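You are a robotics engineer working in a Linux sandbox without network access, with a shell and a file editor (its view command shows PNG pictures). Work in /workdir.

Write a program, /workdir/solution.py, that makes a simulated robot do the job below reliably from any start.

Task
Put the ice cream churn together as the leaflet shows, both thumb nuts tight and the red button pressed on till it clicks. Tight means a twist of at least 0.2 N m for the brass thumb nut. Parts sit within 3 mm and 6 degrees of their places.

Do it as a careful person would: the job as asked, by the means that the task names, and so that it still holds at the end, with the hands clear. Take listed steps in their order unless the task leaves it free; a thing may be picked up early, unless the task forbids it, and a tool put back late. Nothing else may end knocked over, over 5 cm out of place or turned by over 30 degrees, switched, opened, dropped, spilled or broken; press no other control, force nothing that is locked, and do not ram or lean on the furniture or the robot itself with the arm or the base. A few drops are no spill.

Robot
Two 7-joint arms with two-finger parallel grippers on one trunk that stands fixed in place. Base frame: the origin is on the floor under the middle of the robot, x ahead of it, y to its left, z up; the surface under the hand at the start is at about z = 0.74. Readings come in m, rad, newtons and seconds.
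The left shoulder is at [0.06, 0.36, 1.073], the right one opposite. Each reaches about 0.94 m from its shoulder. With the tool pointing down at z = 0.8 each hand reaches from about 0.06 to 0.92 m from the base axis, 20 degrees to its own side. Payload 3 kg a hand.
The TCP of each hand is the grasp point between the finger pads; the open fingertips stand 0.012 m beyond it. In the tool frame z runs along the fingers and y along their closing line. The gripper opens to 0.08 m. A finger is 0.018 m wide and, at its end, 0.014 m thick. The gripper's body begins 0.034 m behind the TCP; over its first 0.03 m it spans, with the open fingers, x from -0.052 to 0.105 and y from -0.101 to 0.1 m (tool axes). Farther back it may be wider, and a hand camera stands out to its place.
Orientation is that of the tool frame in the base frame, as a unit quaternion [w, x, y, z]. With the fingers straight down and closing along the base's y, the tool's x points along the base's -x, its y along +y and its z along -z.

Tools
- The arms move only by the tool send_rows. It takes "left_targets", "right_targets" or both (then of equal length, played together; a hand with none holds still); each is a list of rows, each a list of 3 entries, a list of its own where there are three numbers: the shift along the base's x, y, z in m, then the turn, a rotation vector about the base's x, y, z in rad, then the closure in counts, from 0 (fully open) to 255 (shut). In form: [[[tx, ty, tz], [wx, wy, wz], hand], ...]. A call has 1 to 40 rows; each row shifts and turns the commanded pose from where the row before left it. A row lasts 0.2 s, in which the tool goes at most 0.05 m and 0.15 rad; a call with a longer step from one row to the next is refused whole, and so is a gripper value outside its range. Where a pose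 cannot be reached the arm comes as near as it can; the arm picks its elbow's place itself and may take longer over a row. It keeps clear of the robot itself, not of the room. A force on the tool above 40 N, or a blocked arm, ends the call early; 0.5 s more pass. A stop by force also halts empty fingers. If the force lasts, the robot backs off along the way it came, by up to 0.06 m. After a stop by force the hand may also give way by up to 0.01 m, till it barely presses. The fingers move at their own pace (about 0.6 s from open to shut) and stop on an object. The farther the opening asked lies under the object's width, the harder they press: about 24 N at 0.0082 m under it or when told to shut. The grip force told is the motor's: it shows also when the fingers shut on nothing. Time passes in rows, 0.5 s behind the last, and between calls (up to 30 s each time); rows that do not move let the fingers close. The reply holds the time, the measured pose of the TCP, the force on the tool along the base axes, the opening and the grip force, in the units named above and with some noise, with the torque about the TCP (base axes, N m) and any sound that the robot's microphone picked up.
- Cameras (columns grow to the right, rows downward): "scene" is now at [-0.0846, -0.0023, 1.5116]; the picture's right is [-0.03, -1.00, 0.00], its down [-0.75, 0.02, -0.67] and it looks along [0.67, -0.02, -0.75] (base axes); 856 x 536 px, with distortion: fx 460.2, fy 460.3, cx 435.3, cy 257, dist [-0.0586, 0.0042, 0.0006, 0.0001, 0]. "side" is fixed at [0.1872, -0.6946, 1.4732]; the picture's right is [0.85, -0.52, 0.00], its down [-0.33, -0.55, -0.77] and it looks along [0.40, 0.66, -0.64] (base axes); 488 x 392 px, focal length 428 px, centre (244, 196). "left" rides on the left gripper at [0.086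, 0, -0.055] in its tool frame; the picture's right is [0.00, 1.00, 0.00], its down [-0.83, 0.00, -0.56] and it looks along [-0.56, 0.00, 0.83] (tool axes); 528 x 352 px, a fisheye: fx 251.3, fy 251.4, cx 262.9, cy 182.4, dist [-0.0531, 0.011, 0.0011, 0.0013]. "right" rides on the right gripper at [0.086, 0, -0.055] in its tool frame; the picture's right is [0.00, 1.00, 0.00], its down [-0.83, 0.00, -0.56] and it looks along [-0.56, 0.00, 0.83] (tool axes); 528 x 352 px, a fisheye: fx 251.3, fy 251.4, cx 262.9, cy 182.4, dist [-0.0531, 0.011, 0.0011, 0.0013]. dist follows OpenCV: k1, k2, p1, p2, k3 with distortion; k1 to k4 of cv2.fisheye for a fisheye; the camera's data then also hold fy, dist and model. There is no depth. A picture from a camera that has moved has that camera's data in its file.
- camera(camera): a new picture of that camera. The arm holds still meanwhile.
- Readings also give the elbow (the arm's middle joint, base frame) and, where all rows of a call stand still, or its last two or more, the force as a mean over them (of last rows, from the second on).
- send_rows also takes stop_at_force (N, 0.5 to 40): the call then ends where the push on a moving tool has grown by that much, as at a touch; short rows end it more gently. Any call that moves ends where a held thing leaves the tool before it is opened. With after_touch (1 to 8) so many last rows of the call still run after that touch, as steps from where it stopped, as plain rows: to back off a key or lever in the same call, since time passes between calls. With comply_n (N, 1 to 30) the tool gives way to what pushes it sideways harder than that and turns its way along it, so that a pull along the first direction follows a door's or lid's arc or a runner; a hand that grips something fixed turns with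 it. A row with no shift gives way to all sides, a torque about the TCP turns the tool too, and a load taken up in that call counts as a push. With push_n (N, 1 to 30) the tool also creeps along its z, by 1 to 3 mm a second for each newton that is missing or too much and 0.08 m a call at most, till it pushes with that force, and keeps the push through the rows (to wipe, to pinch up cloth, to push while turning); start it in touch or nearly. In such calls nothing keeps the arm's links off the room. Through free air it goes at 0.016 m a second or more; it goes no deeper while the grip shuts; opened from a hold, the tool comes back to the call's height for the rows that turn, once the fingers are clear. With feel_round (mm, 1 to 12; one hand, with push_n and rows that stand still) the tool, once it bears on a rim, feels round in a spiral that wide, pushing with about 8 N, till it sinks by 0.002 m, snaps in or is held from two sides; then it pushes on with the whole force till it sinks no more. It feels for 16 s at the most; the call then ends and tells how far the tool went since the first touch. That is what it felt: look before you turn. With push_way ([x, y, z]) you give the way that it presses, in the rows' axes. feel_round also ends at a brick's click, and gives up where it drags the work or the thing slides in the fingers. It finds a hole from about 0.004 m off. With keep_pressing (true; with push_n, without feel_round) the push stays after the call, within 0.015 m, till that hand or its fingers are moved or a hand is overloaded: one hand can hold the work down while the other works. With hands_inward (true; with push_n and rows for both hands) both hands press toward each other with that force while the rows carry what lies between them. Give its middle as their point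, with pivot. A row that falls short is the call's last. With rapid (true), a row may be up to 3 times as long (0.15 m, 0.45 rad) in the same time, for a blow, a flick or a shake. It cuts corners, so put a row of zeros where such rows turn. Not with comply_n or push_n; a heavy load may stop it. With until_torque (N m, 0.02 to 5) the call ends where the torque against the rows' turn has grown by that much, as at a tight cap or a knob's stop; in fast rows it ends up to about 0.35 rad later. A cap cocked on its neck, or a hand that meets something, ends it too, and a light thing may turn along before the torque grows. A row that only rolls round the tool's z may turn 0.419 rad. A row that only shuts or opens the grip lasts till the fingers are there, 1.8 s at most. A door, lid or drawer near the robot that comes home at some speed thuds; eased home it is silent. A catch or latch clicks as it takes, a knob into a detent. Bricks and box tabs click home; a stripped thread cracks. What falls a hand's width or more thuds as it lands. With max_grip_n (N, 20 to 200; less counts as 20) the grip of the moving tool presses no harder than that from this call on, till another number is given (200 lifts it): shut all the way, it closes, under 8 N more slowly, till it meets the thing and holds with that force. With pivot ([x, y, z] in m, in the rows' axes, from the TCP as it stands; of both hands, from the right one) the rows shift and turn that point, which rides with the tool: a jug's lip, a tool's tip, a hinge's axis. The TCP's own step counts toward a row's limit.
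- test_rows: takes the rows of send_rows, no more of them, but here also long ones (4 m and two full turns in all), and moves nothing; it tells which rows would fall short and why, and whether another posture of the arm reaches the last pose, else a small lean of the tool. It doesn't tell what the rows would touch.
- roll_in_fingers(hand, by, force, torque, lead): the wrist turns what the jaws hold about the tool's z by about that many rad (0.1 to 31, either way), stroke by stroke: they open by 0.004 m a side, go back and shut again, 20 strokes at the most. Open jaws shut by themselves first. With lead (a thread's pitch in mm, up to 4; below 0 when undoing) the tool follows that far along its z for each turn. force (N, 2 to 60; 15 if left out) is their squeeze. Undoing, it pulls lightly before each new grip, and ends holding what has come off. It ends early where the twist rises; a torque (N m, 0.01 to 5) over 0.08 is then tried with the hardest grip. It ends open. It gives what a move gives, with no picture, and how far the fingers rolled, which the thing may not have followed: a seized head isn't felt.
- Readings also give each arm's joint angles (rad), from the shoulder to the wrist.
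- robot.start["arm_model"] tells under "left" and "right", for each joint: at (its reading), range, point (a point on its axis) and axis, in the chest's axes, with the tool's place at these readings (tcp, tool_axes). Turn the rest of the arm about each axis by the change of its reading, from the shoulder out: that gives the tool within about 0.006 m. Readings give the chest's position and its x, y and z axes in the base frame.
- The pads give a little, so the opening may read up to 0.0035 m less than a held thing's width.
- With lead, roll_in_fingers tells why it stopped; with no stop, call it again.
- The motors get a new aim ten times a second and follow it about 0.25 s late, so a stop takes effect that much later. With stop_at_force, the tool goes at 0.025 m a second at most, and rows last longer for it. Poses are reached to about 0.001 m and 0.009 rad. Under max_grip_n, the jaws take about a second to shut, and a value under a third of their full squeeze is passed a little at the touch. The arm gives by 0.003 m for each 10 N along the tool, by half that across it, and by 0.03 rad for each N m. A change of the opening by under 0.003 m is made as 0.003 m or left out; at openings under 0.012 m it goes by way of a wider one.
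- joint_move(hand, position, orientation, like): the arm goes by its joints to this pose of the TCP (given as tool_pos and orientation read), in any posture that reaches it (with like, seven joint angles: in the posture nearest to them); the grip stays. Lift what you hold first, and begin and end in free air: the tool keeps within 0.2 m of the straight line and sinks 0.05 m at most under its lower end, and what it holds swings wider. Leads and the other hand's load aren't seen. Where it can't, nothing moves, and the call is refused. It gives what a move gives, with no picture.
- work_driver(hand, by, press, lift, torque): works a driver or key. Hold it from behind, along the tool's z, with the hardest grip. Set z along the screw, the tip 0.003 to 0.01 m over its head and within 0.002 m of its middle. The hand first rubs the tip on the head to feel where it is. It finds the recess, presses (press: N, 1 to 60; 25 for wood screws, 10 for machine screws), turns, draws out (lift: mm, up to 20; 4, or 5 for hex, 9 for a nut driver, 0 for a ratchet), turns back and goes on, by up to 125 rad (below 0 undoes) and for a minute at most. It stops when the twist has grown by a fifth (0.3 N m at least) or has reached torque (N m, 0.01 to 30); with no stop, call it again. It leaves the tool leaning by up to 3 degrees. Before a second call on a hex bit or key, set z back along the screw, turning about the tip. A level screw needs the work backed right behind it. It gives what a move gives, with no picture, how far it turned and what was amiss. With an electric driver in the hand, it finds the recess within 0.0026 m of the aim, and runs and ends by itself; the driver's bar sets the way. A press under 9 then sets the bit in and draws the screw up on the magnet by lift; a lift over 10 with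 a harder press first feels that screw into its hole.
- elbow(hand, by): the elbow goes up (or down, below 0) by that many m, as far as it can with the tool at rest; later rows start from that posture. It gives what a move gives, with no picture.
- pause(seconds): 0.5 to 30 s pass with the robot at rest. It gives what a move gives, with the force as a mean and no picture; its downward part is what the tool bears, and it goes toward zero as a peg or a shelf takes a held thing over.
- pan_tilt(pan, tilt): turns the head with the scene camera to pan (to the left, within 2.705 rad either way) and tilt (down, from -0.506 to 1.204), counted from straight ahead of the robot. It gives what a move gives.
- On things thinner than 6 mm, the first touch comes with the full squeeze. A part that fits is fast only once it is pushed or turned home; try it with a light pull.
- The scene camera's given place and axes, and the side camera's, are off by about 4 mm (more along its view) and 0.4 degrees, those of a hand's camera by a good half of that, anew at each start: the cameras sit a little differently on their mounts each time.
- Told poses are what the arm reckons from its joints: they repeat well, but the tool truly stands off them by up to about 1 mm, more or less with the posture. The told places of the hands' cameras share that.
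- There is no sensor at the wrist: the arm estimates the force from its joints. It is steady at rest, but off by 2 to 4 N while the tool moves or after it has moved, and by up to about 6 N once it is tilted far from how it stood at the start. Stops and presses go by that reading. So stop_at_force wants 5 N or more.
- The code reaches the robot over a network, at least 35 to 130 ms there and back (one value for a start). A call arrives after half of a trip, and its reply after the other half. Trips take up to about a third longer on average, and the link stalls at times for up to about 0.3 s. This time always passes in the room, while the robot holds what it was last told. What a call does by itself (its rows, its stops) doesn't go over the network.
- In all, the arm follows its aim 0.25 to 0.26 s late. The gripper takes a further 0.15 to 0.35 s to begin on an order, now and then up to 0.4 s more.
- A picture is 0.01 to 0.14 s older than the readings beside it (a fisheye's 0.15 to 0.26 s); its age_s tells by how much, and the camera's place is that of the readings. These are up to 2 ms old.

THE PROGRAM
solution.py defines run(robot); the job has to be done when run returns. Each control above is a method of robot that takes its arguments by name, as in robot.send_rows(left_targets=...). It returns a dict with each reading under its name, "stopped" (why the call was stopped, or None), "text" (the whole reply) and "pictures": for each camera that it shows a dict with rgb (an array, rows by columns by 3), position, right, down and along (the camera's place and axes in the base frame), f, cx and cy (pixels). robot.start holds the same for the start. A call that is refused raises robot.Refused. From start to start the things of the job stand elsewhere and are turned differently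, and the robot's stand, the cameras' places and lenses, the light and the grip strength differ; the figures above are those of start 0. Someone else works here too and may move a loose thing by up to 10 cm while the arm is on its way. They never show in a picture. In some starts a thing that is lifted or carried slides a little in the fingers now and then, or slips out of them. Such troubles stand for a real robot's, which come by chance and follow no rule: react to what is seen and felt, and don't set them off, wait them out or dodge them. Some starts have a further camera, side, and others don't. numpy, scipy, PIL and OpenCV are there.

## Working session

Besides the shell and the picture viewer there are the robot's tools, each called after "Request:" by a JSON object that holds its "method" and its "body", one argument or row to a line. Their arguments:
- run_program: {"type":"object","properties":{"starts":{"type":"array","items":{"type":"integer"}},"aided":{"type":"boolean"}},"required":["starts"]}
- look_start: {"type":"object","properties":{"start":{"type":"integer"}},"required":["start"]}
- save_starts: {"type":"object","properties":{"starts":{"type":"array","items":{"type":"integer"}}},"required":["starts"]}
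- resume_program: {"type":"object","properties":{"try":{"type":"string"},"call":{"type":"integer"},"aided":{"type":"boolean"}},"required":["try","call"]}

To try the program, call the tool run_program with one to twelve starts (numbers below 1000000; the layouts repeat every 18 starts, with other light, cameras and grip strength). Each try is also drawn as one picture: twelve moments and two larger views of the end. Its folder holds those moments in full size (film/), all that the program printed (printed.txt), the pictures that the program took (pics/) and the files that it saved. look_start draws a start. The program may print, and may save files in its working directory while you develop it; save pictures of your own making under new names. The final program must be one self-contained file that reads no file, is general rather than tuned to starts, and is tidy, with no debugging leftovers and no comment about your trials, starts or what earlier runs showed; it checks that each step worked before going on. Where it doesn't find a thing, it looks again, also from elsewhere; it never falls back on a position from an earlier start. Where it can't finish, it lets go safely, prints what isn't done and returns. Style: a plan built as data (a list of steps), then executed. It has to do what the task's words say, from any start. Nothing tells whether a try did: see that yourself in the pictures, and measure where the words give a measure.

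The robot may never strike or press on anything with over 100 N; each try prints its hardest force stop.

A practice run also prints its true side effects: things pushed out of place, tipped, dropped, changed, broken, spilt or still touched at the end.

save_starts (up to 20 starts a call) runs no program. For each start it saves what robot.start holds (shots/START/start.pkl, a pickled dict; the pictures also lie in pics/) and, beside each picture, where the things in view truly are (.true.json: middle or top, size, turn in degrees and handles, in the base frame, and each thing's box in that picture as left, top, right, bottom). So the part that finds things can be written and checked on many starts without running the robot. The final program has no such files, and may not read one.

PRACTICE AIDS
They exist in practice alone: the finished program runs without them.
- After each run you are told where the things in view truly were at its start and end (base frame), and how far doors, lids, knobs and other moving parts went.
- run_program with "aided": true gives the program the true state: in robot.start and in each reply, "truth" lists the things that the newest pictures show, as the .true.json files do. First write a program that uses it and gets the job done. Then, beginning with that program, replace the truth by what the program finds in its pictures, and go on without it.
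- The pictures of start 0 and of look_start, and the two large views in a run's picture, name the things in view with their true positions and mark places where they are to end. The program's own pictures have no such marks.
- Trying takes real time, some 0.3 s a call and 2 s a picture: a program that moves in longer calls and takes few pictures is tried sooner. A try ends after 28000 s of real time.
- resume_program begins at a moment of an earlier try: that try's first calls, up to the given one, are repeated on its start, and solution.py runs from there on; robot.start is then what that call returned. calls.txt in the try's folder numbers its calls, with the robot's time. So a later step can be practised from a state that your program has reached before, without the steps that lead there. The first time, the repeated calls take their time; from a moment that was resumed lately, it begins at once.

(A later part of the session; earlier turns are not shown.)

```bash
cd /workdir && ls src dev && wc -l src/*.py
```

```text
dev:
P20.pkl
aim.py
base.py
build.sh
crop.py
debug.py
ed.py
fake.py
hue.py
lg.py
lib.py
m_all.py
m_pail.py
m_par.py
mont.py
ov.py
sl.py
sm.py
st.py
t_det.py
t_hold.py
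t_scene.py
tile.py
tr.py
tw.py
vis0.py
x_elbow.py
x_nut.py
x_rep.py
x_views.py

src:
a_geometry.py
b_parts.py
b_parts2.py
c_vision.py
d_arm.py
e_bench.py
f_job.py
  198 src/a_geometry.py
   80 src/b_parts.py
   66 src/b_parts2.py
  245 src/c_vision.py
  239 src/d_arm.py
  388 src/e_bench.py
  327 src/f_job.py
 1543 total
```

```bash
cd /workdir && cat src/a_geometry.py src/b_parts.py src/b_parts2.py
```

```text
"""Assembles the hand-crank ice cream churn in the order that its leaflet shows."""
import itertools
from dataclasses import dataclass, field

import cv2
import numpy as np
from scipy.spatial import Delaunay, cKDTree
from scipy.spatial.transform import Rotation

MM = 0.001
TABLE_Z = 0.74
UP = np.array([0.0, 0.0, 1.0])
DOWN = np.diag([-1.0, 1.0, -1.0])  # the tool with its fingers straight down


# ---------------------------------------------------------------- poses

def pose(position=(0, 0, 0), rotation=np.eye(3)):
    frame = np.eye(4)
    frame[:3, :3], frame[:3, 3] = rotation, position
    return frame


def rot(x=0.0, y=0.0, z=0.0):
    return cv2.Rodrigues(np.array([x, y, z], float))[0]


def rotvec(rotation):
    return Rotation.from_matrix(rotation[:3, :3]).as_rotvec()


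def inv(frame):
    return pose(-frame[:3, :3].T @ frame[:3, 3], frame[:3, :3].T)


def apply(frame, points):
    return np.asarray(points) @ frame[:3, :3].T + frame[:3, 3]


def shifted(frame, shift):
    return pose(frame[:3, 3] + shift, frame[:3, :3])


def at_height(frame, height):
    return shifted(frame, (height - frame[2, 3]) * UP)


def apart(a, b):
    """The level distance between two points or poses."""
    return np.linalg.norm(np.subtract(*(p[:2, 3] if np.ndim(p) == 2 else p[:2] for p in (a, b))))


def unit(vectors):
    return vectors / (np.linalg.norm(vectors, axis=-1, keepdims=True) + 1e-12)


def wrap(angle, period=2 * np.pi):
    return (angle + period / 2) % period - period / 2


def yaw_of(frame):
    return np.arctan2(frame[1, 0], frame[0, 0])


def tilt_of(frame):
    return np.arccos(np.clip(frame[2, 2], -1, 1))


def upright(frame):
    return pose(frame[:3, 3], rot(z=yaw_of(frame)))


def untwisted(frame, like, period):
    """The frame turned about its own z, as far as a thing's symmetry allows, to lie most like another."""
    relative = frame[:3, :3].T @ like[:3, :3]
    twist = np.arctan2(relative[1, 0] - relative[0, 1], relative[0, 0] + relative[1, 1])
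    return frame @ pose(rotation=rot(z=twist - wrap(twist, period) if period else twist))


# ---------------------------------------------------------------- solid models

NOTHING, RED, BLUE, BRASS, WOOD, LINING, BLACK, WHITE, PALE, STEEL, SHINY, HOLE, UNKNOWN = range(13)


def ring(radius, x=0.0, sides=24):
    """A polygon that follows a circle as closely as it can."""
    angles = (np.arange(sides) + 0.5) * 2 * np.pi / sides
    radius = radius * (1 + (np.pi / sides) ** 2 / 3)
    return np.column_stack([x + radius * np.cos(angles), radius * np.sin(angles)])


def rect(x0, x1, y0, y1):
    return np.array([[x1, y0], [x1, y1], [x0, y1], [x0, y0]], float)


def oblong(x0, radius0, x1, radius1):
    near, far = ring(radius0, x0, 16), ring(radius1, x1, 16)
    return np.vstack([far[:4], near[4:12], far[12:]])


class Loft:
    """A convex block between two level outlines, given in mm. Its weight says how much its edges count."""

    def __init__(self, colour, z0, z1, low, high=None, top=None, weight=1.0):
        n = len(low)
        self.weights = np.full(3 * n, weight)
        high = low if high is None else high
        low, high = (np.column_stack([p, np.full(n, z)]) * MM for p, z in ((low, z0), (high, z1)))
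        normals = np.vstack([unit(np.cross(np.roll(low, -1, 0) - low, high - low)), -UP, UP])
        self.planes = np.column_stack([normals, -np.sum(normals * np.vstack([low, low[0], high[0]]), 1)])
        self.colours = np.array([colour] * (n + 1) + [top or colour])
        self.corners = np.vstack([low, high])
        self.starts = np.vstack([low, high, low])
        self.ends = np.vstack([np.roll(low, -1, 0), np.roll(high, -1, 0), high])
        side = np.arange(n)
        self.faces = np.column_stack([np.tile(side, 3), np.r_[[n] * n, [n + 1] * n, np.roll(side, 1)]])

    def wall(self, spacing):
        """Points spread over the sides."""
        def spread(a, b):
            return np.linspace(a, b, 2 + int(np.linalg.norm(b - a, axis=-1).max() / spacing))

        n = len(self.corners) // 2
        columns = np.vstack([spread(self.starts[[k, n + k]], self.ends[[k, n + k]])[:-1] for k in range(n)])
        return spread(columns[:, 0], columns[:, 1]).reshape(-1, 3)

    def span(self, origin, rays):
        """Where rays enter and leave the block, and the colour at each end."""
        slope = rays @ self.planes[:, :3].T.astype(np.float32) + np.float32(1e-12)
        reach = -(self.planes @ np.append(origin, 1)).astype(np.float32) / slope
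        entries, exits = np.where(slope < 0, reach, -np.inf), np.where(slope < 0, np.inf, reach)
        first, last, each = entries.argmax(1), exits.argmin(1), np.arange(len(rays))
        return entries[each, first], exits[each, last], self.colours[first], self.colours[last]


class Shape:
    """A rigid thing made of lofts; a pair of lofts is a block and its bore."""

    def __init__(self, *solids, spacing=5 * MM):
        self.solids = [s if isinstance(s, tuple) else (s, None) for s in solids]
        lofts = [(loft, loft is bore) for block, bore in self.solids for loft in (block, bore) if loft]
        self.starts = np.vstack([loft.starts for loft, _ in lofts])
        self.ends = np.vstack([loft.ends for loft, _ in lofts])
        self.sides = np.vstack([loft.planes[loft.faces] for loft, _ in lofts])
        self.hollow = np.concatenate([[is_bore] * len(loft.starts) for loft, is_bore in lofts])
        self.sharp = np.sum(self.sides[:, 0, :3] * self.sides[:, 1, :3], 1) < 0.6
        self.weights = np.concatenate([loft.weights for loft, _ in lofts])
        self.corners = np.vstack([block.corners for block, _ in self.solids])
        self.cloud = np.vstack([loft.corners if is_bore else loft.wall(spacing) for loft, is_bore in lofts])
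        self.centre = (self.corners.min(0) + self.corners.max(0)) / 2
        self.radius = np.linalg.norm(self.corners - self.centre, axis=1).max()

    def cast(self, origin, rays):
        depth, colour = np.full(len(rays), np.inf), np.full(len(rays), NOTHING)
        rays = rays.astype(np.float32)
        for block, bore in self.solids:
            near, far, shade, _ = block.span(origin, rays)
            if bore:
                start, end, _, lining = bore.span(origin, rays)
                inside = (start < near + 1e-5) & (near < end)
                near, shade = np.where(inside, end, near), np.where(inside, lining, shade)
            hit = (near > 0) & (near < far - 1e-5) & (near < depth)
            depth[hit], colour[hit] = near[hit], shade[hit]
        return depth, colour

    def height_in(self, frame):
        """How far its lowest point is over the table."""
        return apply(frame, self.corners)[:, 2].min() - TABLE_Z

    def grounded(self, frame):
        return shifted(frame, -self.height_in(frame) * UP)

    def edges_from(self, eye, count):
        """Points spread over the outlines and creases as the eye sees them, with their tangents."""
        facing = self.sides @ np.append(eye, 1) > 0
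        outer = (facing[:, 0] != facing[:, 1]) | (self.sharp & facing[:, 0])
        shown = np.where(self.hollow, self.sharp, outer)
        starts, spans = self.starts[shown], (self.ends - self.starts)[shown]
        sizes = self.weights[shown] * np.linalg.norm(spans, axis=1) / np.linalg.norm(starts - eye, axis=1)
        along = (np.arange(count) + 0.5) * sizes.sum() / count
        edge = np.searchsorted(np.cumsum(sizes), along)
        share = 1 - (np.cumsum(sizes)[edge] - along) / sizes[edge]
        return starts[edge] + share[:, None] * spans[edge], unit(spans[edge])


def cast(bodies, origin, rays):
    """Depth and colour of the first of the (shape, pose) bodies that each ray meets."""
    depth, colour = np.full(len(rays), np.inf), np.full(len(rays), NOTHING)
    for shape, frame in bodies:
        towards = apply(frame, shape.centre) - origin
        near = np.flatnonzero(towards @ towards - (rays @ towards) ** 2 < shape.radius ** 2)
        if len(near):
            found, shade = shape.cast(apply(inv(frame), origin), rays[near] @ frame[:3, :3])
            first = found < depth[near]
            depth[near[first]], colour[near[first]] = found[first], shade[first]
    return depth, colour


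# ---------------------------------------------------------------- the churn and its surroundings (mm)

STUD_X = 94


def tube(colour, z0, z1, radius, bore, sides=24, top=None):
    return Loft(colour, z0, z1, ring(radius, 0, sides), top=top), Loft(HOLE, z0, z1, ring(bore, 0, sides))


def ear(side):
    stud = ring(2.9, side * STUD_X, 12)
    return [Loft(RED, 115, 125.8, rect(*sorted((side * 79, side * 105.7)), -12.4, 12.4), weight=3),
            Loft(STEEL, 125.8, 148, stud, weight=3),
            Loft(STEEL, 148, 150, stud, ring(2, side * STUD_X, 12), weight=2)]


def pail_shape():
    return Shape((Loft(WOOD, 0, 126, ring(70.3, 0, 40), ring(81.7, 0, 40)),
                  Loft(LINING, 12, 126, ring(62.5, 0, 40), ring(73, 0, 40))),
                 (Loft(LINING, 12, 24, ring(50.5, 0, 32), top=SHINY), Loft(LINING, 12, 24, ring(45.8, 0, 32))),
                 *ear(1), *ear(-1))


def paddle_shape():
    solids = [Loft(PALE, 0, 133, ring(6.1, 0, 12), weight=2), Loft(PALE, 133, 154, rect(-4, 4, -4, 4), weight=3),
              Loft(PALE, 154, 162.5, ring(3.05, 0, 12), weight=3)]
    for z0, z1, start, end in ((0, 9, -38.5, 38.5), (61.8, 69.6, -38.5, 38.5), (9, 61.8, 31.3, 38.5),
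                               (9, 61.8, -38.5, -31.3), (31.5, 38.5, -22, 22)):
        solids += [Loft(PALE, z0, z1, rect(start, end, -1.9, 1.9)), Loft(PALE, z0, z1, rect(-1.9, 1.9, start, end))]
    return Shape(*solids)


def bridge_shape():
    arms = [(Loft(RED, 0, 7.6, oblong(x0, 12.2, x1, 12.2)), Loft(HOLE, 0, 7.6, ring(3.6, hole, 12)))
            for x0, x1, hole in ((20, 94.6, STUD_X), (-94.6, -20, -STUD_X))]
    hub = Loft(RED, 7.6, 25.4, ring(22.5), ring(19.9)), Loft(HOLE, 7.6, 25.4, ring(7))
    return Shape(*arms, tube(RED, 0, 7.6, 28, 7), hub)


def crank_shape():
    square = rect(-4.6, 4.6, -4.6, 4.6)
    return Shape((Loft(BLACK, 0, 15.5, ring(12.9)), Loft(HOLE, 0, 15.5, square, weight=2)),
                 (Loft(BLACK, 0, 6.7, oblong(0, 12.8, 60.2, 8.8)), Loft(HOLE, 0, 6.7, square)),
                 Loft(WOOD, 6.7, 29.2, ring(6.5, 60.2, 16), ring(10.3, 60.2, 16)),
                 Loft(WOOD, 29.2, 42, ring(10.3, 60.2, 16), ring(9.5, 60.2, 16)))


def nut_shape():
    angles = np.arange(8) * np.pi / 4
    lobes = 13.6 * np.column_stack([np.cos(angles), np.sin(angles)])
    return Shape(tube(BRASS, 0, 5.7, 7, 3.1, 12),
                 (Loft(BRASS, 5.7, 15.2, lobes), Loft(HOLE, 5.7, 15.2, ring(3.1, 0, 12), weight=2)))


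def finger_shape(side):
    def section(half_width, inner, outer):
        return rect(-half_width, half_width, *sorted((side * inner, side * outer)))

    plate, root = section(8.75, 9.83, 15.05), section(10.5, 17.4, 27.08)
    return Shape(Loft(BLACK, -5.3, 9.2, section(8.75, 0.45, 9.83)), Loft(WHITE, -4.6, 9.2, plate),
                 Loft(WHITE, -24.8, -4.6, root, plate), Loft(UNKNOWN, -34, -22.8, section(11, 5, 28)))


PAIL = pail_shape()
CAN = Shape((Loft(STEEL, 0, 88.5, ring(42.5, 0, 32), ring(42.8, 0, 32), top=SHINY),
             Loft(STEEL, 2, 88.5, ring(40.7, 0, 32))))
PADDLE = paddle_shape()
LID = Shape(tube(BLUE, 0, 7, 39.5, 6.7, 32), tube(BLUE, 7, 11, 45, 6.7, 32), tube(BLUE, 11, 28.2, 13.8, 6.7))
BRIDGE = bridge_shape()
NUT = nut_shape()
CRANK = crank_shape()
BUTTON = Shape((Loft(RED, 0, 13, ring(9.8)), Loft(HOLE, 0, 10, ring(3.5, 0, 12))),
               Loft(RED, 13, 15.5, ring(9.8), ring(5.5)))
LEAFLET = Shape(Loft(PALE, 0, 265, rect(-96, -92, -210, 210), rect(39, 43, -210, 210)), spacing=16 * MM)
CARTON = Shape(Loft(BLUE, 0, 180, rect(-35, 35, -60, 60)), spacing=12 * MM)
CHURN = np.vstack([PAIL.cloud, PADDLE.corners + 16 * MM * UP, BRIDGE.cloud + 126 * MM * UP])  # the room it will take
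FINGERS = {side: finger_shape(side) for side in (1, -1)}
PALM = Shape(Loft(UNKNOWN, -105, -33, rect(-21, 21, -102, 102)), spacing=0.05)



ANY_TURN = tuple(range(0, 360, 15))


@dataclass
class Grip:
    """A place where the fingers can take a thing (mm)."""
    middle: tuple
    width: float
    standoff: float          # of the TCP from the middle
    spins: tuple = ANY_TURN  # turns of the hand about the thing's axis (degrees)
    aside: float = 0         # of the pads from the middle, where they pinch a wall


@dataclass
class Grasp:
    frame: np.ndarray  # the tool in the thing's frame
    width: float

    @property
    def gape(self):
        """The opening with which the fingers come to the thing."""
        return self.width + 24 * MM


@dataclass
class Kind:
    shape: Shape
    colour: int
    period: float      # the turn after which it looks the same; 0 where turns are not told apart
    sure: float        # share of its edges that a picture has to show
    grips: tuple = ()  # the first one serves to put it on
    falls: tuple = ()  # the ways it can lie, as turns about z, then y, then x (degrees)

    def rests(self, fallen):
        """Poses in which it rests on the table, each with the turn after which it looks the same."""
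        turns = Rotation.from_euler("zyx", [(0, 0, 0), *(self.falls if fallen else ())], degrees=True).as_matrix()
        return [(self.shape.grounded(pose(rotation=turn)), self.period if abs(turn[2, 2]) > 0.999 else 2 * np.pi)
                for turn in turns]

    def grasps(self, pitches=(0,), spins=None, grips=None):
        """The tool pitches about the fingers' closing line."""
        grasps = [Grasp(pose(np.array(grip.middle) * MM, rot(z=spin) @ rot(y=pitch) @ DOWN)
                        @ pose(np.array([0, aside, -grip.standoff - 2.5 * abs(np.sin(2 * pitch))]) * MM),
                        grip.width * MM)
                  for pitch in np.radians(pitches) for grip in self.grips[:grips]
                  for aside in {grip.aside, -grip.aside} for spin in np.radians(spins or grip.spins)]
        return [grasp for grasp in grasps if box_clearance(HAND_BOXES, grasp.frame, self.shape.cloud) > 2 * MM]


KINDS = {
    "leaflet": Kind(LEAFLET, PALE, 0, 0.4),
    "carton": Kind(CARTON, BLUE, 0, 0.35),
    "pail": Kind(PAIL, WOOD, np.pi, 0.5, tuple(Grip((x, 0, 120), 25, 7, (0, 180)) for x in (STUD_X, -STUD_X))),
    "can": Kind(CAN, STEEL, 0, 0.65, (Grip((0, 0, 84), 3.6, 8, aside=41.7),), ((0, 0, 90),)),
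    "paddle": Kind(PADDLE, PALE, np.pi / 2, 0.6,
                   (Grip((0, 0, 143.5), 8, 3, (0, 90, 180, 270)), Grip((0, 0, 122), 12, 2, (45, 135, 225, 315))),
                   ((45, 0, 90),)),
    "lid": Kind(LID, BLUE, 0, 0.6, (Grip((0, 0, 19), 27.5, 7.5),), ((0, 0, 180), (0, 0, 151))),
    "bridge": Kind(BRIDGE, RED, np.pi, 0.6, (Grip((0, 0, 17), 43.5, 6),), ((0, 0, 180), (0, 12, 180), (0, 0, 108))),
    "nut": Kind(NUT, BRASS, np.pi / 4, 0.6, (Grip((0, 0, 10.5), 26, 6.5),), ((0, 0, 180), (15, 0, 90))),
    "crank": Kind(CRANK, BLACK, 2 * np.pi, 0.68, (Grip((0, 0, 8), 25, 6.5, (0, 180)), Grip((60, 0, 33), 20, 3)),
                  ((4, 0, 90), (-4, 0, -90), (0, 25, 180))),
    "button": Kind(BUTTON, RED, 0, 0.7, (Grip((0, 0, 8), 19.5, 7),), ((0, 0, 180), (0, 0, 90))),
}
```

```bash
cd /workdir && cat src/c_vision.py src/d_arm.py
```

```text
# ---------------------------------------------------------------- seeing

HUES = np.radians([[2, 12], [-143, 18], [49, 15], [27, 9]]).astype(np.float32)  # middle and width
LOOKS = np.zeros((UNKNOWN + 1, 5))  # for each colour: red, blue, brass, wood, lightness
LOOKS[[RED, BLUE, BRASS, WOOD, LINING], [0, 1, 2, 3, 3]] = 1
LOOKS[[HOLE, BLACK, LINING, PALE, SHINY, WHITE], 4] = -2, -1, -0.1, 0.28, 0.6, 1


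def tints(rgb):
    """How red, blue, brassy and wooden each pixel is, from 0 to 1."""
    a, b = rgb[..., 0] - (rgb[..., 1] + rgb[..., 2]) / 2, (rgb[..., 1] - rgb[..., 2]) * 0.866
    vivid = np.clip((np.hypot(a, b) / (rgb.mean(-1) + 10) - 0.1) / 0.25, 0, 1)
    return vivid[..., None] * np.exp(-((np.arctan2(b, a)[..., None] - HUES[:, 0]) / HUES[:, 1]) ** 4)


class View:
    """A picture, the pose of its camera and the bodies that always stand in front of it."""

    def __init__(self, picture, correction=np.eye(4)):
        left, _, right = np.linalg.svd(np.column_stack([picture[k] for k in ("right", "down", "along")]))
        self.told = pose(picture["position"], left @ right)
        self.frame = self.told @ correction
        self.focal = np.array([picture["f"], picture.get("fy", picture["f"])])
        self.middle = np.array([picture["cx"], picture["cy"]]) - 0.5
        self.fisheye = picture.get("model") == "fisheye"
        self.lens = np.append(np.array(picture.get("dist", [0, 0]))[3 if self.fisheye else 1::-1], 1)
        self.size = np.array(picture["rgb"].shape[1::-1])
        self.screens = []
        rgb = cv2.GaussianBlur(np.asarray(picture["rgb"], np.float32), (0, 0), 0.6)
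        sample = rgb[::6, ::6].reshape(-1, 3)
        sample = sample[(sample.min(1) > 0.7 * sample.max(1) + 4) & (sample.max(1) < 240)]
        self.rgb = rgb / np.median(sample / sample.mean(1, keepdims=True), 0) if len(sample) else rgb

    @property
    def eye(self):
        return self.frame[:3, 3]

    def project(self, points):
        local = apply(inv(self.frame), points)
        off = np.hypot(local[..., 0], local[..., 1]) + 1e-12
        angle = np.arctan2(off, local[..., 2])
        radius = angle if self.fisheye else np.tan(np.minimum(angle, 1.1))
        scale = radius * np.polyval(self.lens, radius ** 2) / off
        return local[..., :2] * scale[..., None] * self.focal + self.middle

    def on_level(self, pixels, height):
        """Where the rays through these pixels meet a level plane."""
        flat = (np.asarray(pixels, float) - self.middle) / self.focal
        radius = bent = np.linalg.norm(flat, axis=-1, keepdims=True)
        for _ in range(6):
            radius = bent / np.polyval(self.lens, radius ** 2)
        angle = radius if self.fisheye else np.arctan(radius)
        rays = np.concatenate([unit(flat) * np.sin(angle), np.cos(angle)], -1) @ self.frame[:3, :3].T
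        return self.eye + rays * (height - self.eye[2]) / np.minimum(rays[..., 2:], -0.01)

    def shows(self, pixels):
        inside = np.all((pixels > 4) & (pixels < self.size - 5), axis=-1)
        if self.fisheye:
            inside &= np.linalg.norm(pixels - self.size / 2, axis=-1) < self.size[0] / 2 - 10
        return inside

    def maps(self, grain):
        """Tints, lightness against the surroundings and edge direction, at a coarser grain."""
        rgb = cv2.resize(self.rgb, None, fx=1 / grain, fy=1 / grain, interpolation=cv2.INTER_AREA)
        grey = rgb.mean(2) + 6
        around = cv2.resize(cv2.medianBlur(np.minimum(grey[::4, ::4], 255).astype(np.uint8), 17), grey.shape[::-1])
        dx, dy = (cv2.Sobel(rgb, cv2.CV_32F, *way) / (8 * grey[..., None]) for way in ((1, 0), (0, 1)))
        xx, yy, xy = (cv2.GaussianBlur((p * q).sum(2), (0, 0), 0.8) for p, q in ((dx, dx), (dy, dy), (dx, dy)))
        energy = xx + yy + 0.002
        return np.stack([*np.moveaxis(tints(rgb), 2, 0), np.tanh(np.log(grey / around) / 0.35),
                         (xx - yy) / energy, 2 * xy / energy])


@dataclass
class Outline:
    """The visible edges of a shape in a picture."""
    points: np.ndarray    # in the shape's frame
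    pixels: np.ndarray
    normals: np.ndarray
    contrast: np.ndarray  # the expected change of LOOKS along the normal
    seen: float           # share of the shape's outline that nothing else hides


def outline(view, shape, frame, others=(), most=1000):
    size = shape.radius * view.focal[0] / np.linalg.norm(frame[:3, 3] - view.eye)
    local, tangents = shape.edges_from(apply(inv(frame), view.eye), int(min(most, 30 + 10 * size)))
    points, tangents = apply(frame, local), tangents @ frame[:3, :3].T
    distance, rays = np.linalg.norm(points - view.eye, axis=1), unit(points - view.eye)
    across = np.cross(tangents, rays)
    aside = unit(across) * 1.2 / view.focal[0]
    fan = np.vstack([rays, unit(rays + aside), unit(rays - aside)])
    depth, colour = (a.reshape(3, -1) for a in cast([(shape, frame)], view.eye, fan))
    own = (depth[0] > distance - 0.4 * MM) & (colour[1] != colour[2]) & (np.linalg.norm(across, axis=1) > 0.3)
    other_depth, other_colour = (a.reshape(3, -1) for a in cast([*others, *view.screens], view.eye, fan))
    colour = np.where(other_depth < depth, np.where(colour == HOLE, UNKNOWN, other_colour), colour)
    pixels, ahead, beside = view.project(np.stack([points, points + 0.1 * MM * tangents, points + 0.1 * aside]))
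    normals = unit(ahead - pixels) @ [[0, 1], [-1, 0]]
    normals *= np.sign(np.sum(normals * (beside - pixels), 1))[:, None]
    keep = own & (other_depth[0] > distance - 0.4 * MM) & view.shows(pixels)
    keep &= (colour[1] != colour[2]) & (colour[1:].max(0) < UNKNOWN)
    contrast = np.clip(LOOKS[colour[1]] - LOOKS[colour[2]], -1, 1)
    return Outline(local[keep], pixels[keep], normals[keep], contrast[keep], keep.sum() / max(own.sum(), 1))


def match(view, edges, reach):
    """For each edge point: the offset along its normal to the likeliest edge in the picture, and its weight."""
    steps = np.arange(-reach - 2, reach + 2.1, 0.5)
    grid = edges.pixels[:, None] + edges.normals[:, None] * steps[:, None]
    along = (edges.normals @ [[0, 1], [-1, 0]])[:, None]
    strip = sum(cv2.remap(view.rgb, (grid + k * along).astype(np.float32), None, cv2.INTER_CUBIC)
                for k in (-1, 0, 1)).clip(0) / 3
    slope = np.linalg.norm(strip[:, 2:] - strip[:, :-2], axis=2)
    before, peak, after = slope[:, 2:-4], slope[:, 3:-3], slope[:, 4:-2]
    looks = np.dstack([tints(strip), np.log(strip.mean(2) + 6)])
    change = looks[:, 8:] - looks[:, :-8]
    change[..., 4] = np.tanh(change[..., 4] / 0.25)
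    expected = np.abs(edges.contrast).sum(1, keepdims=True)
    agreement = np.einsum("nsc,nc->ns", change, edges.contrast) / np.maximum(expected, 0.1)
    agreement = np.where(expected < 0.3, 0.7, np.clip(1.6 * agreement, 0, 1))
    steps = steps[4:-4]
    merit = (peak > before) * (peak >= after) * np.sqrt(peak) * agreement * np.exp(-(steps / reach) ** 2)
    best = np.arange(len(merit)), merit.argmax(1)
    bend = np.minimum(before[best] - 2 * peak[best] + after[best], -1e-6)
    weight = (merit[best] > 0) * agreement[best] * np.clip((peak[best] - 2) / 8, 0, 1)
    return np.where(weight > 0, steps[best[1]] + 0.25 * (before[best] - after[best]) / bend, 0), weight


def align(view, shapes, frames_at, others, slack, reaches):
    """Finds the numbers x for which the shapes, posed by frames_at(x), match the picture.

    slack is how far each number is expected to lie from zero. Also gives the share of edges that were found;
    shapes that go together may have some play."""
    x, prior = np.zeros(len(slack)), 1 / np.maximum(slack, 1e-6) ** 2
    for reach in reaches:
        bodies, nudged = list(zip(shapes, frames_at(x))), [frames_at(x + 1e-5 * e) for e in np.eye(len(x))]
        rows = []
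        for k, body in enumerate(bodies):
            edges = outline(view, *body, [*others, *bodies[:k], *bodies[k + 1:]])
            if len(edges.points):
                moved = view.project(np.stack([apply(f[k], edges.points) for f in nudged])) - edges.pixels
                rows.append(np.column_stack([*match(view, edges, reach), np.sum(moved * edges.normals, 2).T / 1e-5]))
        if sum(map(len, rows)) < 12:
            return x, 0.0
        rows = np.vstack(rows)
        offset, weight, jacobian, step = rows[:, 0], rows[:, 1], rows[:, 2:], np.zeros(len(x))
        for spread in np.geomspace(reach, max(reach / 4, 0.4), 6):
            weighted = jacobian.T * weight / (1 + ((offset - jacobian @ step) / spread) ** 2)
            step = np.linalg.solve(weighted @ jacobian + np.diag(prior), weighted @ offset - prior * x)
        x = x + step
    return x, float(np.mean((weight > 0.15) & (np.abs(offset - jacobian @ step) < (1 if len(shapes) == 1 else reach))))


def slack_of(mm, degrees):
    return np.r_[np.array(mm) * MM, np.radians(degrees)]


def nudge(x):
    return pose(x[:3], rot(*x[3:6]))


def fit(view, shape, frame, others, slack, axes=None, reaches=(6, 4, 2.5, 1.5), riders=()):
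    """Refines a pose, which may shift and turn by about slack in the given axes. Gives it with its quality.

    riders are (shape, pose) bodies in the shape's frame that move with it."""
    axes = pose(frame[:3, 3]) if axes is None else axes
    shapes, seats = zip((shape, np.eye(4)), *riders)

    def frames_at(x):
        return axes @ nudge(x) @ inv(axes) @ frame @ np.array(seats)

    x, quality = align(view, shapes, frames_at, others, slack, reaches)
    return frames_at(x)[0], quality


def fit_resting(view, shape, frame, others, riders, reaches=(6, 4, 2.5, 1.5)):
    """Refines the pose of a loose thing: perched on something, lying on the table or standing on it."""
    if shape.height_in(frame) > 8 * MM:
        return fit(view, shape, frame, others, slack_of((20, 20, 20), (20, 20, 20)), pose(apply(frame, shape.centre)),
                   (2 * reaches[0], *reaches))
    slack = slack_of((20, 20, 1), (5, 5, 20))
    if tilt_of(frame) < 0.3:
        frame, slack = shape.grounded(upright(frame)), slack_of((20, 20, 0.5), (0, 0, 20))
    if riders:
        reaches = np.maximum(reaches, 1.5 * MM * view.focal[0] / np.linalg.norm(view.eye - frame[:3, 3]))
    frame, quality = fit(view, shape, frame, others, slack, None, reaches, riders)
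    return shape.grounded(frame), quality


def slide_template(maps, edges, grain, window):
    """The best shift of an outline within a window of the maps, in pixels, and its score."""
    expected = np.abs(edges.contrast).sum(1, keepdims=True)
    weights = edges.contrast / np.maximum(expected, 1)
    nx, ny = edges.normals.T
    score = np.zeros((2 * window + 1,) * 2, np.float32)
    for first, side, table in ((0, 1.5, weights), (0, -1.5, -weights), (5, 0, np.c_[nx * nx - ny * ny, 2 * nx * ny])):
        corners = np.rint((edges.pixels + 0.5) / grain - 0.5 + side * edges.normals).astype(int) + 2
        for point, channel in zip(*np.nonzero(np.abs(table) > 0.15)):
            u, v = corners[point]
            score += table[point, channel] * maps[first + channel, v:v + len(score), u:u + len(score)]
    v, u = np.unravel_index(score.argmax(), score.shape)
    return (np.array([u, v]) - window) * grain, score.max() / (2 * len(nx))


def likelihood(frame, quality):
    """Things stand upright far more often than not, so it takes a clearly better match to believe otherwise."""
    return quality - 0.15 * (tilt_of(frame) > 1)


def detect(view, kind, rests, others, riders, allowed, distance):
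    """Poses at which a thing of this kind seems to rest in the picture, as (pose, quality), the best first."""
    shape = kind.shape
    scale = view.focal[0] / distance
    grain = max(1.0, shape.radius * scale / 40)
    window = int(view.focal[0] / grain / 16) + 1
    maps = view.maps(grain)
    presence = cv2.blur(np.tensordot(LOOKS[kind.colour], maps[:5], 1), (3, 3)) + (kind.colour in (STEEL, PALE))
    presence = cv2.dilate(presence, np.ones((2 * window + 5,) * 2))
    maps = np.pad(maps, ((0, 0), (window + 2, window + 4), (window + 2, window + 4)))
    cells = np.argwhere(presence[window::2 * window, window::2 * window] > 0.5)[:, ::-1]
    cells = (2 * cells + 1) * window * grain
    trials = []
    for rest, period in rests:
        anchor = apply(rest, shape.cloud.mean(0))
        spread = np.linalg.norm((apply(rest, shape.corners) - anchor)[:, :2], axis=1).max()
        turns = max(1, int(period * max(spread * scale / grain / 5, 3)))
        for cell, spot in zip(cells, view.on_level(cells, anchor[2])):
            if not allowed(spot, 1.5 * window * grain / scale):
                continue
            found = []
            for yaw in np.arange(turns) * period / turns:
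                frame = pose(spot, rot(z=yaw)) @ shifted(rest, -anchor)
                edges = outline(view, shape, frame, most=160)
                if len(edges.points) > 12 and edges.seen > 0.4:
                    shift, score = slide_template(maps, edges, grain, window)
                    found.append((score, shifted(frame, view.on_level(cell + shift, anchor[2]) - spot)))
            trials += sorted(found, key=lambda trial: -trial[0])[:2]

    def credible(frame):
        return allowed(frame[:3, 3], 0) and outline(view, shape, frame, others, most=160).seen > 0.5

    trials = filter(credible, (frame for _, frame in sorted(trials, key=lambda trial: -trial[0])))
    results = [fit_resting(view, shape, frame, others, riders, (4 * grain, 2 * grain, 2, 1.5))
               for frame in itertools.islice(trials, 4 + 2 * len(rests))]
    return sorted((result for result in results if credible(result[0])), key=lambda result: -likelihood(*result))

# ---------------------------------------------------------------- the arms

class Mishap(Exception):
    """Something did not go as planned; the step may be tried again."""


class Astray(Mishap):
    """A part has left the fingers and may be anywhere near."""

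    def __init__(self, thing, how):
        super().__init__(f"the {thing.name} {how}")
        self.thing = thing


FULLY_OPEN = 0.08
FINGERTIP = 0.012  # beyond the TCP
CAMERA_MOUNT = pose((0.086, 0, -0.055), rot(y=-0.5959) @ rot(z=np.pi / 2))
UPPER_ARM, FOREARM, WRIST_BACK, WRIST_ASIDE = 0.3266, 0.3928, 0.207, 0.088
ROLL_MIDDLE, ROLL_SPAN = 0.785, 2.7
HAND_BOXES = MM * np.array([  # x, y and z limits in the tool's frame
    [-21, 21, -103, 103, -65, -33], [-30, 30, -104, 104, -150, -65], [-53, -20, -18, 18, -77, -39],
    [73, 107, -14, 14, -80, -45], [25, 85, -7, 7, -96, -62], [-45, 45, -45, 45, -290, -105]])
FINGER_BOXES = MM * np.array([  # y counted from the pad's face
    [-7, 7, 0, 15, 8, 12], [-9, 9, 0, 15, -6, 8], [-10, 10, 9, 19, -12, -4], [-10, 10, 9, 24, -22, -12],
    [-11, 11, 4, 26, -33, -22]])
FOREARM_BOX = MM * np.array([[-60, 390, -120, 120, -62, 62]])
FAR = 0.03  # larger clearances are all alike


def box_clearance(boxes, frame, points):
    local = apply(inv(frame), points)
    local = local[np.all((local > boxes[:, ::2].min(0) - FAR) & (local < boxes[:, 1::2].max(0) + FAR), axis=1)]
    outside = np.maximum(np.maximum(boxes[:, None, ::2] - local, local - boxes[:, None, 1::2]), 0)
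    return np.sqrt(np.einsum("bnk,bnk->bn", outside, outside).min(initial=FAR ** 2))


def hand_boxes(opening):
    finger = FINGER_BOXES + np.array([0, 0, 1, 1, 0, 0]) * opening / 2
    return np.vstack([HAND_BOXES, finger, finger[:, [0, 1, 3, 2, 4, 5]] * [1, 1, -1, -1, 1, 1]])


def backed_off(tool, distance=0.025):
    return tool @ pose(-distance * UP)


def hand_over_table(tool, opening):
    heights = hand_boxes(opening).reshape(-1, 3, 2) * tool[2, :3, None]
    return tool[2, 3] + heights.min(2).sum(1).min() - TABLE_Z


class Arm:
    def __init__(self, robot, name):
        self.robot, self.name = robot, name
        self.side = 1 if name == "left" else -1
        self.shoulder = np.add(robot.start["chest position"], robot.start["arm_model"][name]["point"][0])
        self.home = pose(self.shoulder + (0.3, 0.33 * self.side, 0.1), rot(z=0.3 * self.side) @ DOWN)
        self.reply = robot.start
        self.aim = self.tool
        self.closure = 0
        self.correction = None  # of the camera on its mount
        self.thing = None       # what the fingers hold
        self.hold = None        # its pose in the tool's frame
        self.width = None       # and its width between the pads
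        self.sounds = ""        # what the microphone has picked up

    def read(self, key):
        return self.reply[f"{self.name}_{key}"]

    @property
    def tool(self):
        return pose(self.read("tool_pos"), Rotation.from_quat(np.roll(self.read("orientation"), -1)).as_matrix())

    @property
    def wound(self):
        return self.lean_and_yaw(self.tool)[2]

    @property
    def swivel(self):
        """How far the elbow has swung out to the side."""
        return abs(self.read("joint angles")[2])

    # -- what the arm can reach

    def lean_and_yaw(self, tool):
        """The tool's lean from straight down, its yaw as the wrist can take it, and how far the wrist is wound."""
        axis = np.cross(-UP, tool[:3, 2])
        lean = unit(axis) * np.arctan2(np.linalg.norm(axis), -tool[2, 2])
        away = tool[:3, 3] - self.shoulder
        middle = np.arctan2(away[1], away[0]) - self.side * ROLL_MIDDLE
        wound = wrap(yaw_of(rot(*lean).T @ tool[:3, :3] @ DOWN) - middle)
        return lean, middle + wound, wound

    def forearm(self, tool):
        """The forearm's frame at the wrist with the elbow up, and how much farther the arm could stretch."""
        back = tool[:3, 3] - WRIST_BACK * tool[:3, 2]
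        home = self.shoulder - back
        wrist = back + WRIST_ASIDE * unit(home - (home @ tool[:3, 2]) * tool[:3, 2])
        span, inward = np.linalg.norm(self.shoulder - wrist), unit(self.shoulder - wrist)
        aside = unit(np.cross(UP, inward))
        bend = np.arccos(np.clip((span ** 2 + FOREARM ** 2 - UPPER_ARM ** 2) / (2 * span * FOREARM), -1, 1))
        axes = np.column_stack([inward, aside, np.cross(inward, aside)]) @ rot(y=-bend)
        return pose(wrist, axes), UPPER_ARM + FOREARM - span

    def drawn_in(self, tool, spare):
        """The pose, moved towards the shoulder on its level as far as it takes to have it in reach."""
        inward = unit((self.shoulder - tool[:3, 3]) * (1, 1, 0))
        return shifted(tool, 1.1 * max(spare - self.forearm(tool)[1], 0) * inward)

    def strain(self, tool):
        """How awkward a pose is for the arm; infinite out of its reach."""
        lean, _, wound = self.lean_and_yaw(tool)
        spare = self.forearm(tool)[1]
        if not 0.008 < spare < 0.48 or abs(wound) > ROLL_SPAN or np.linalg.norm(lean) > 1.1:
            return np.inf
        return 0.004 / spare + 0.3 * (wound / ROLL_SPAN) ** 4 + 2 * np.linalg.norm(lean)

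    def clearance(self, tool, opening, points):
        return min(box_clearance(hand_boxes(opening), tool, points),
                   box_clearance(FOREARM_BOX, self.forearm(tool)[0], points))

    def between(self, start, goal, shift, turn):
        """Poses from start to goal in steps no longer than shift and turn."""
        ends = [np.r_[frame[:3, 3], np.append(*self.lean_and_yaw(frame)[:2])] for frame in (start, goal)]
        change = ends[1] - ends[0]
        count = max(np.linalg.norm(change[:3]) / shift, (np.linalg.norm(change[3:6]) + abs(change[6])) / turn)
        return [pose(x[:3], rot(*x[3:6]) @ rot(z=x[6]) @ DOWN) for x in np.linspace(*ends, int(count) + 2)[1:]]

    def rows_through(self, poses, shift, turn=0.14):
        path = [self.aim]
        for goal in poses:
            path += self.between(path[-1], goal, shift, turn)
        return [[(b[:3, 3] - a[:3, 3]).tolist(), rotvec(b[:3, :3] @ a[:3, :3].T).tolist(), self.closure]
                for a, b in zip(path, path[1:])]

    def can_follow(self, poses):
        try:
            reply = self.robot.test_rows(**{f"{self.name}_targets": self.rows_through(poses, 0.5, 1.0)})
        except self.robot.Refused:
            return False
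        return not any("fall short" in key for key in reply)

    # -- moving

    def send(self, rows, **options):
        """Plays the rows and tells why they were stopped, if they were."""
        for first in range(0, len(rows), 40):
            self.reply = self.robot.send_rows(**{f"{self.name}_targets": rows[first:first + 40]}, **options)
            self.sounds += "".join(line for line in self.reply["text"].splitlines() if line.startswith("heard"))
            if self.reply["stopped"]:
                break
        stopped = self.reply["stopped"]
        for shift, turn, _ in rows:
            self.aim = pose(self.aim[:3, 3] + shift, rot(*turn) @ self.aim[:3, :3])
        if stopped:
            self.aim = self.tool
        if self.thing and ("left the tool" in (stopped or "") or not self.grips()):
            thing, self.thing = self.thing, None
            thing.frame = self.tool @ self.hold
            raise Astray(thing, "is not in the fingers")
        return stopped

    def follow(self, poses, shift=0.04):
        """Moves through free air."""
        stopped = self.send(self.rows_through(poses, shift) + self.still(1))
        miss = np.linalg.norm((self.tool - self.aim)[:3, 3])
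        if miss > 3 * MM:
            self.aim = self.tool
        if stopped or miss > 10 * MM:
            raise Mishap(f"the {self.name} arm did not get there ({stopped or 'out of reach'})")

    def settle(self, goal, within=0.4 * MM, lever=0.03):
        """Brings the TCP, or the foot of what it holds, exactly to its place at a pose.

        Each correction rides on a small hop, since the arm ignores short ways. A turn counts as at the lever's end."""
        point = self.hold[:3, 3] if self.thing else np.zeros(3)
        self.follow([goal], 0.01)
        for gain in (1, 0.7, 0.5, 0.5, 0.5):
            shift, turn = apply(goal, point) - apply(self.tool, point), rotvec(goal @ inv(self.tool))[2]
            if np.linalg.norm(np.append(shift * (1, 1, 0.3), turn * lever)) < within:
                break
            aim = pose(self.aim[:3, 3] + gain * shift, rot(z=gain * turn) @ self.aim[:3, :3])
            hop = shifted(aim, 3 * MM * UP) @ pose(rotation=rot(z=0.02 * np.sign(turn)))
            self.follow([hop, hop, aim])

    def lower(self, height, force=7.0, pace=1.5 * MM):
        """Goes down gently to a height or till something bears; gives the height that it came to."""
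        aim = self.aim
        if self.send(self.rows_through([shifted(aim, (height - self.tool[2, 3]) * UP)], pace), stop_at_force=force):
            self.aim = at_height(aim, self.tool[2, 3])
        return self.tool[2, 3]

    def roll(self, angle, pace, lead=0.0, **options):
        """Turns the upright hand about its axis, following a thread's lead; gives how far it got and why it stopped."""
        count, before = int(abs(angle) / pace) + 1, self.wound
        turn = -self.aim[:3, 2] * angle / count
        stopped = self.send([[[0, 0, lead * angle / count], turn.tolist(), self.closure]] * count, **options)
        return self.wound - before, stopped

    def still(self, count):
        return [[[0, 0, 0], [0, 0, 0], self.closure]] * count

    def open(self, opening):
        closure = int(round(255 * (1 - min(opening / FULLY_OPEN, 1))))
        if closure != self.closure:
            self.closure = closure
            self.send(self.still(1))

    def shut(self, squeeze=200):
        self.closure = 255
        self.send(self.still(1), max_grip_n=squeeze)

    def grips(self):
        return abs(self.read("opening") - self.width) < min(4 * MM, 0.8 * self.width) and self.read("grip_force") > 5

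    def raise_elbow(self):
        self.reply = self.robot.elbow(hand=self.name, by=0.3)
        self.aim = self.tool

    # -- looking

    def look(self):
        view = View(self.robot.camera(camera=self.name)["pictures"][self.name])
        tool = view.told @ inv(CAMERA_MOUNT)
        fingers = [(shape, tool @ pose((0, side * self.read("opening") / 2, 0))) for side, shape in FINGERS.items()]
        if self.correction is None:
            self.correction = self.calibrate(view, fingers)
        view.frame, view.screens = view.told @ self.correction, [*fingers, (PALM, tool)]
        return view

    @staticmethod
    def calibrate(view, fingers):
        """How the camera sits on its mount, from where it sees the fingers."""
        def frames_at(x):
            return [view.told @ inv(nudge(x)) @ inv(view.told) @ frame for _, frame in fingers]

        slack = slack_of((2, 2, 3), (0.1, 0.2, 0.2))
        return nudge(align(view, [shape for shape, _ in fingers], frames_at, (), slack, (12, 8, 4, 2, 1.5))[0])
```

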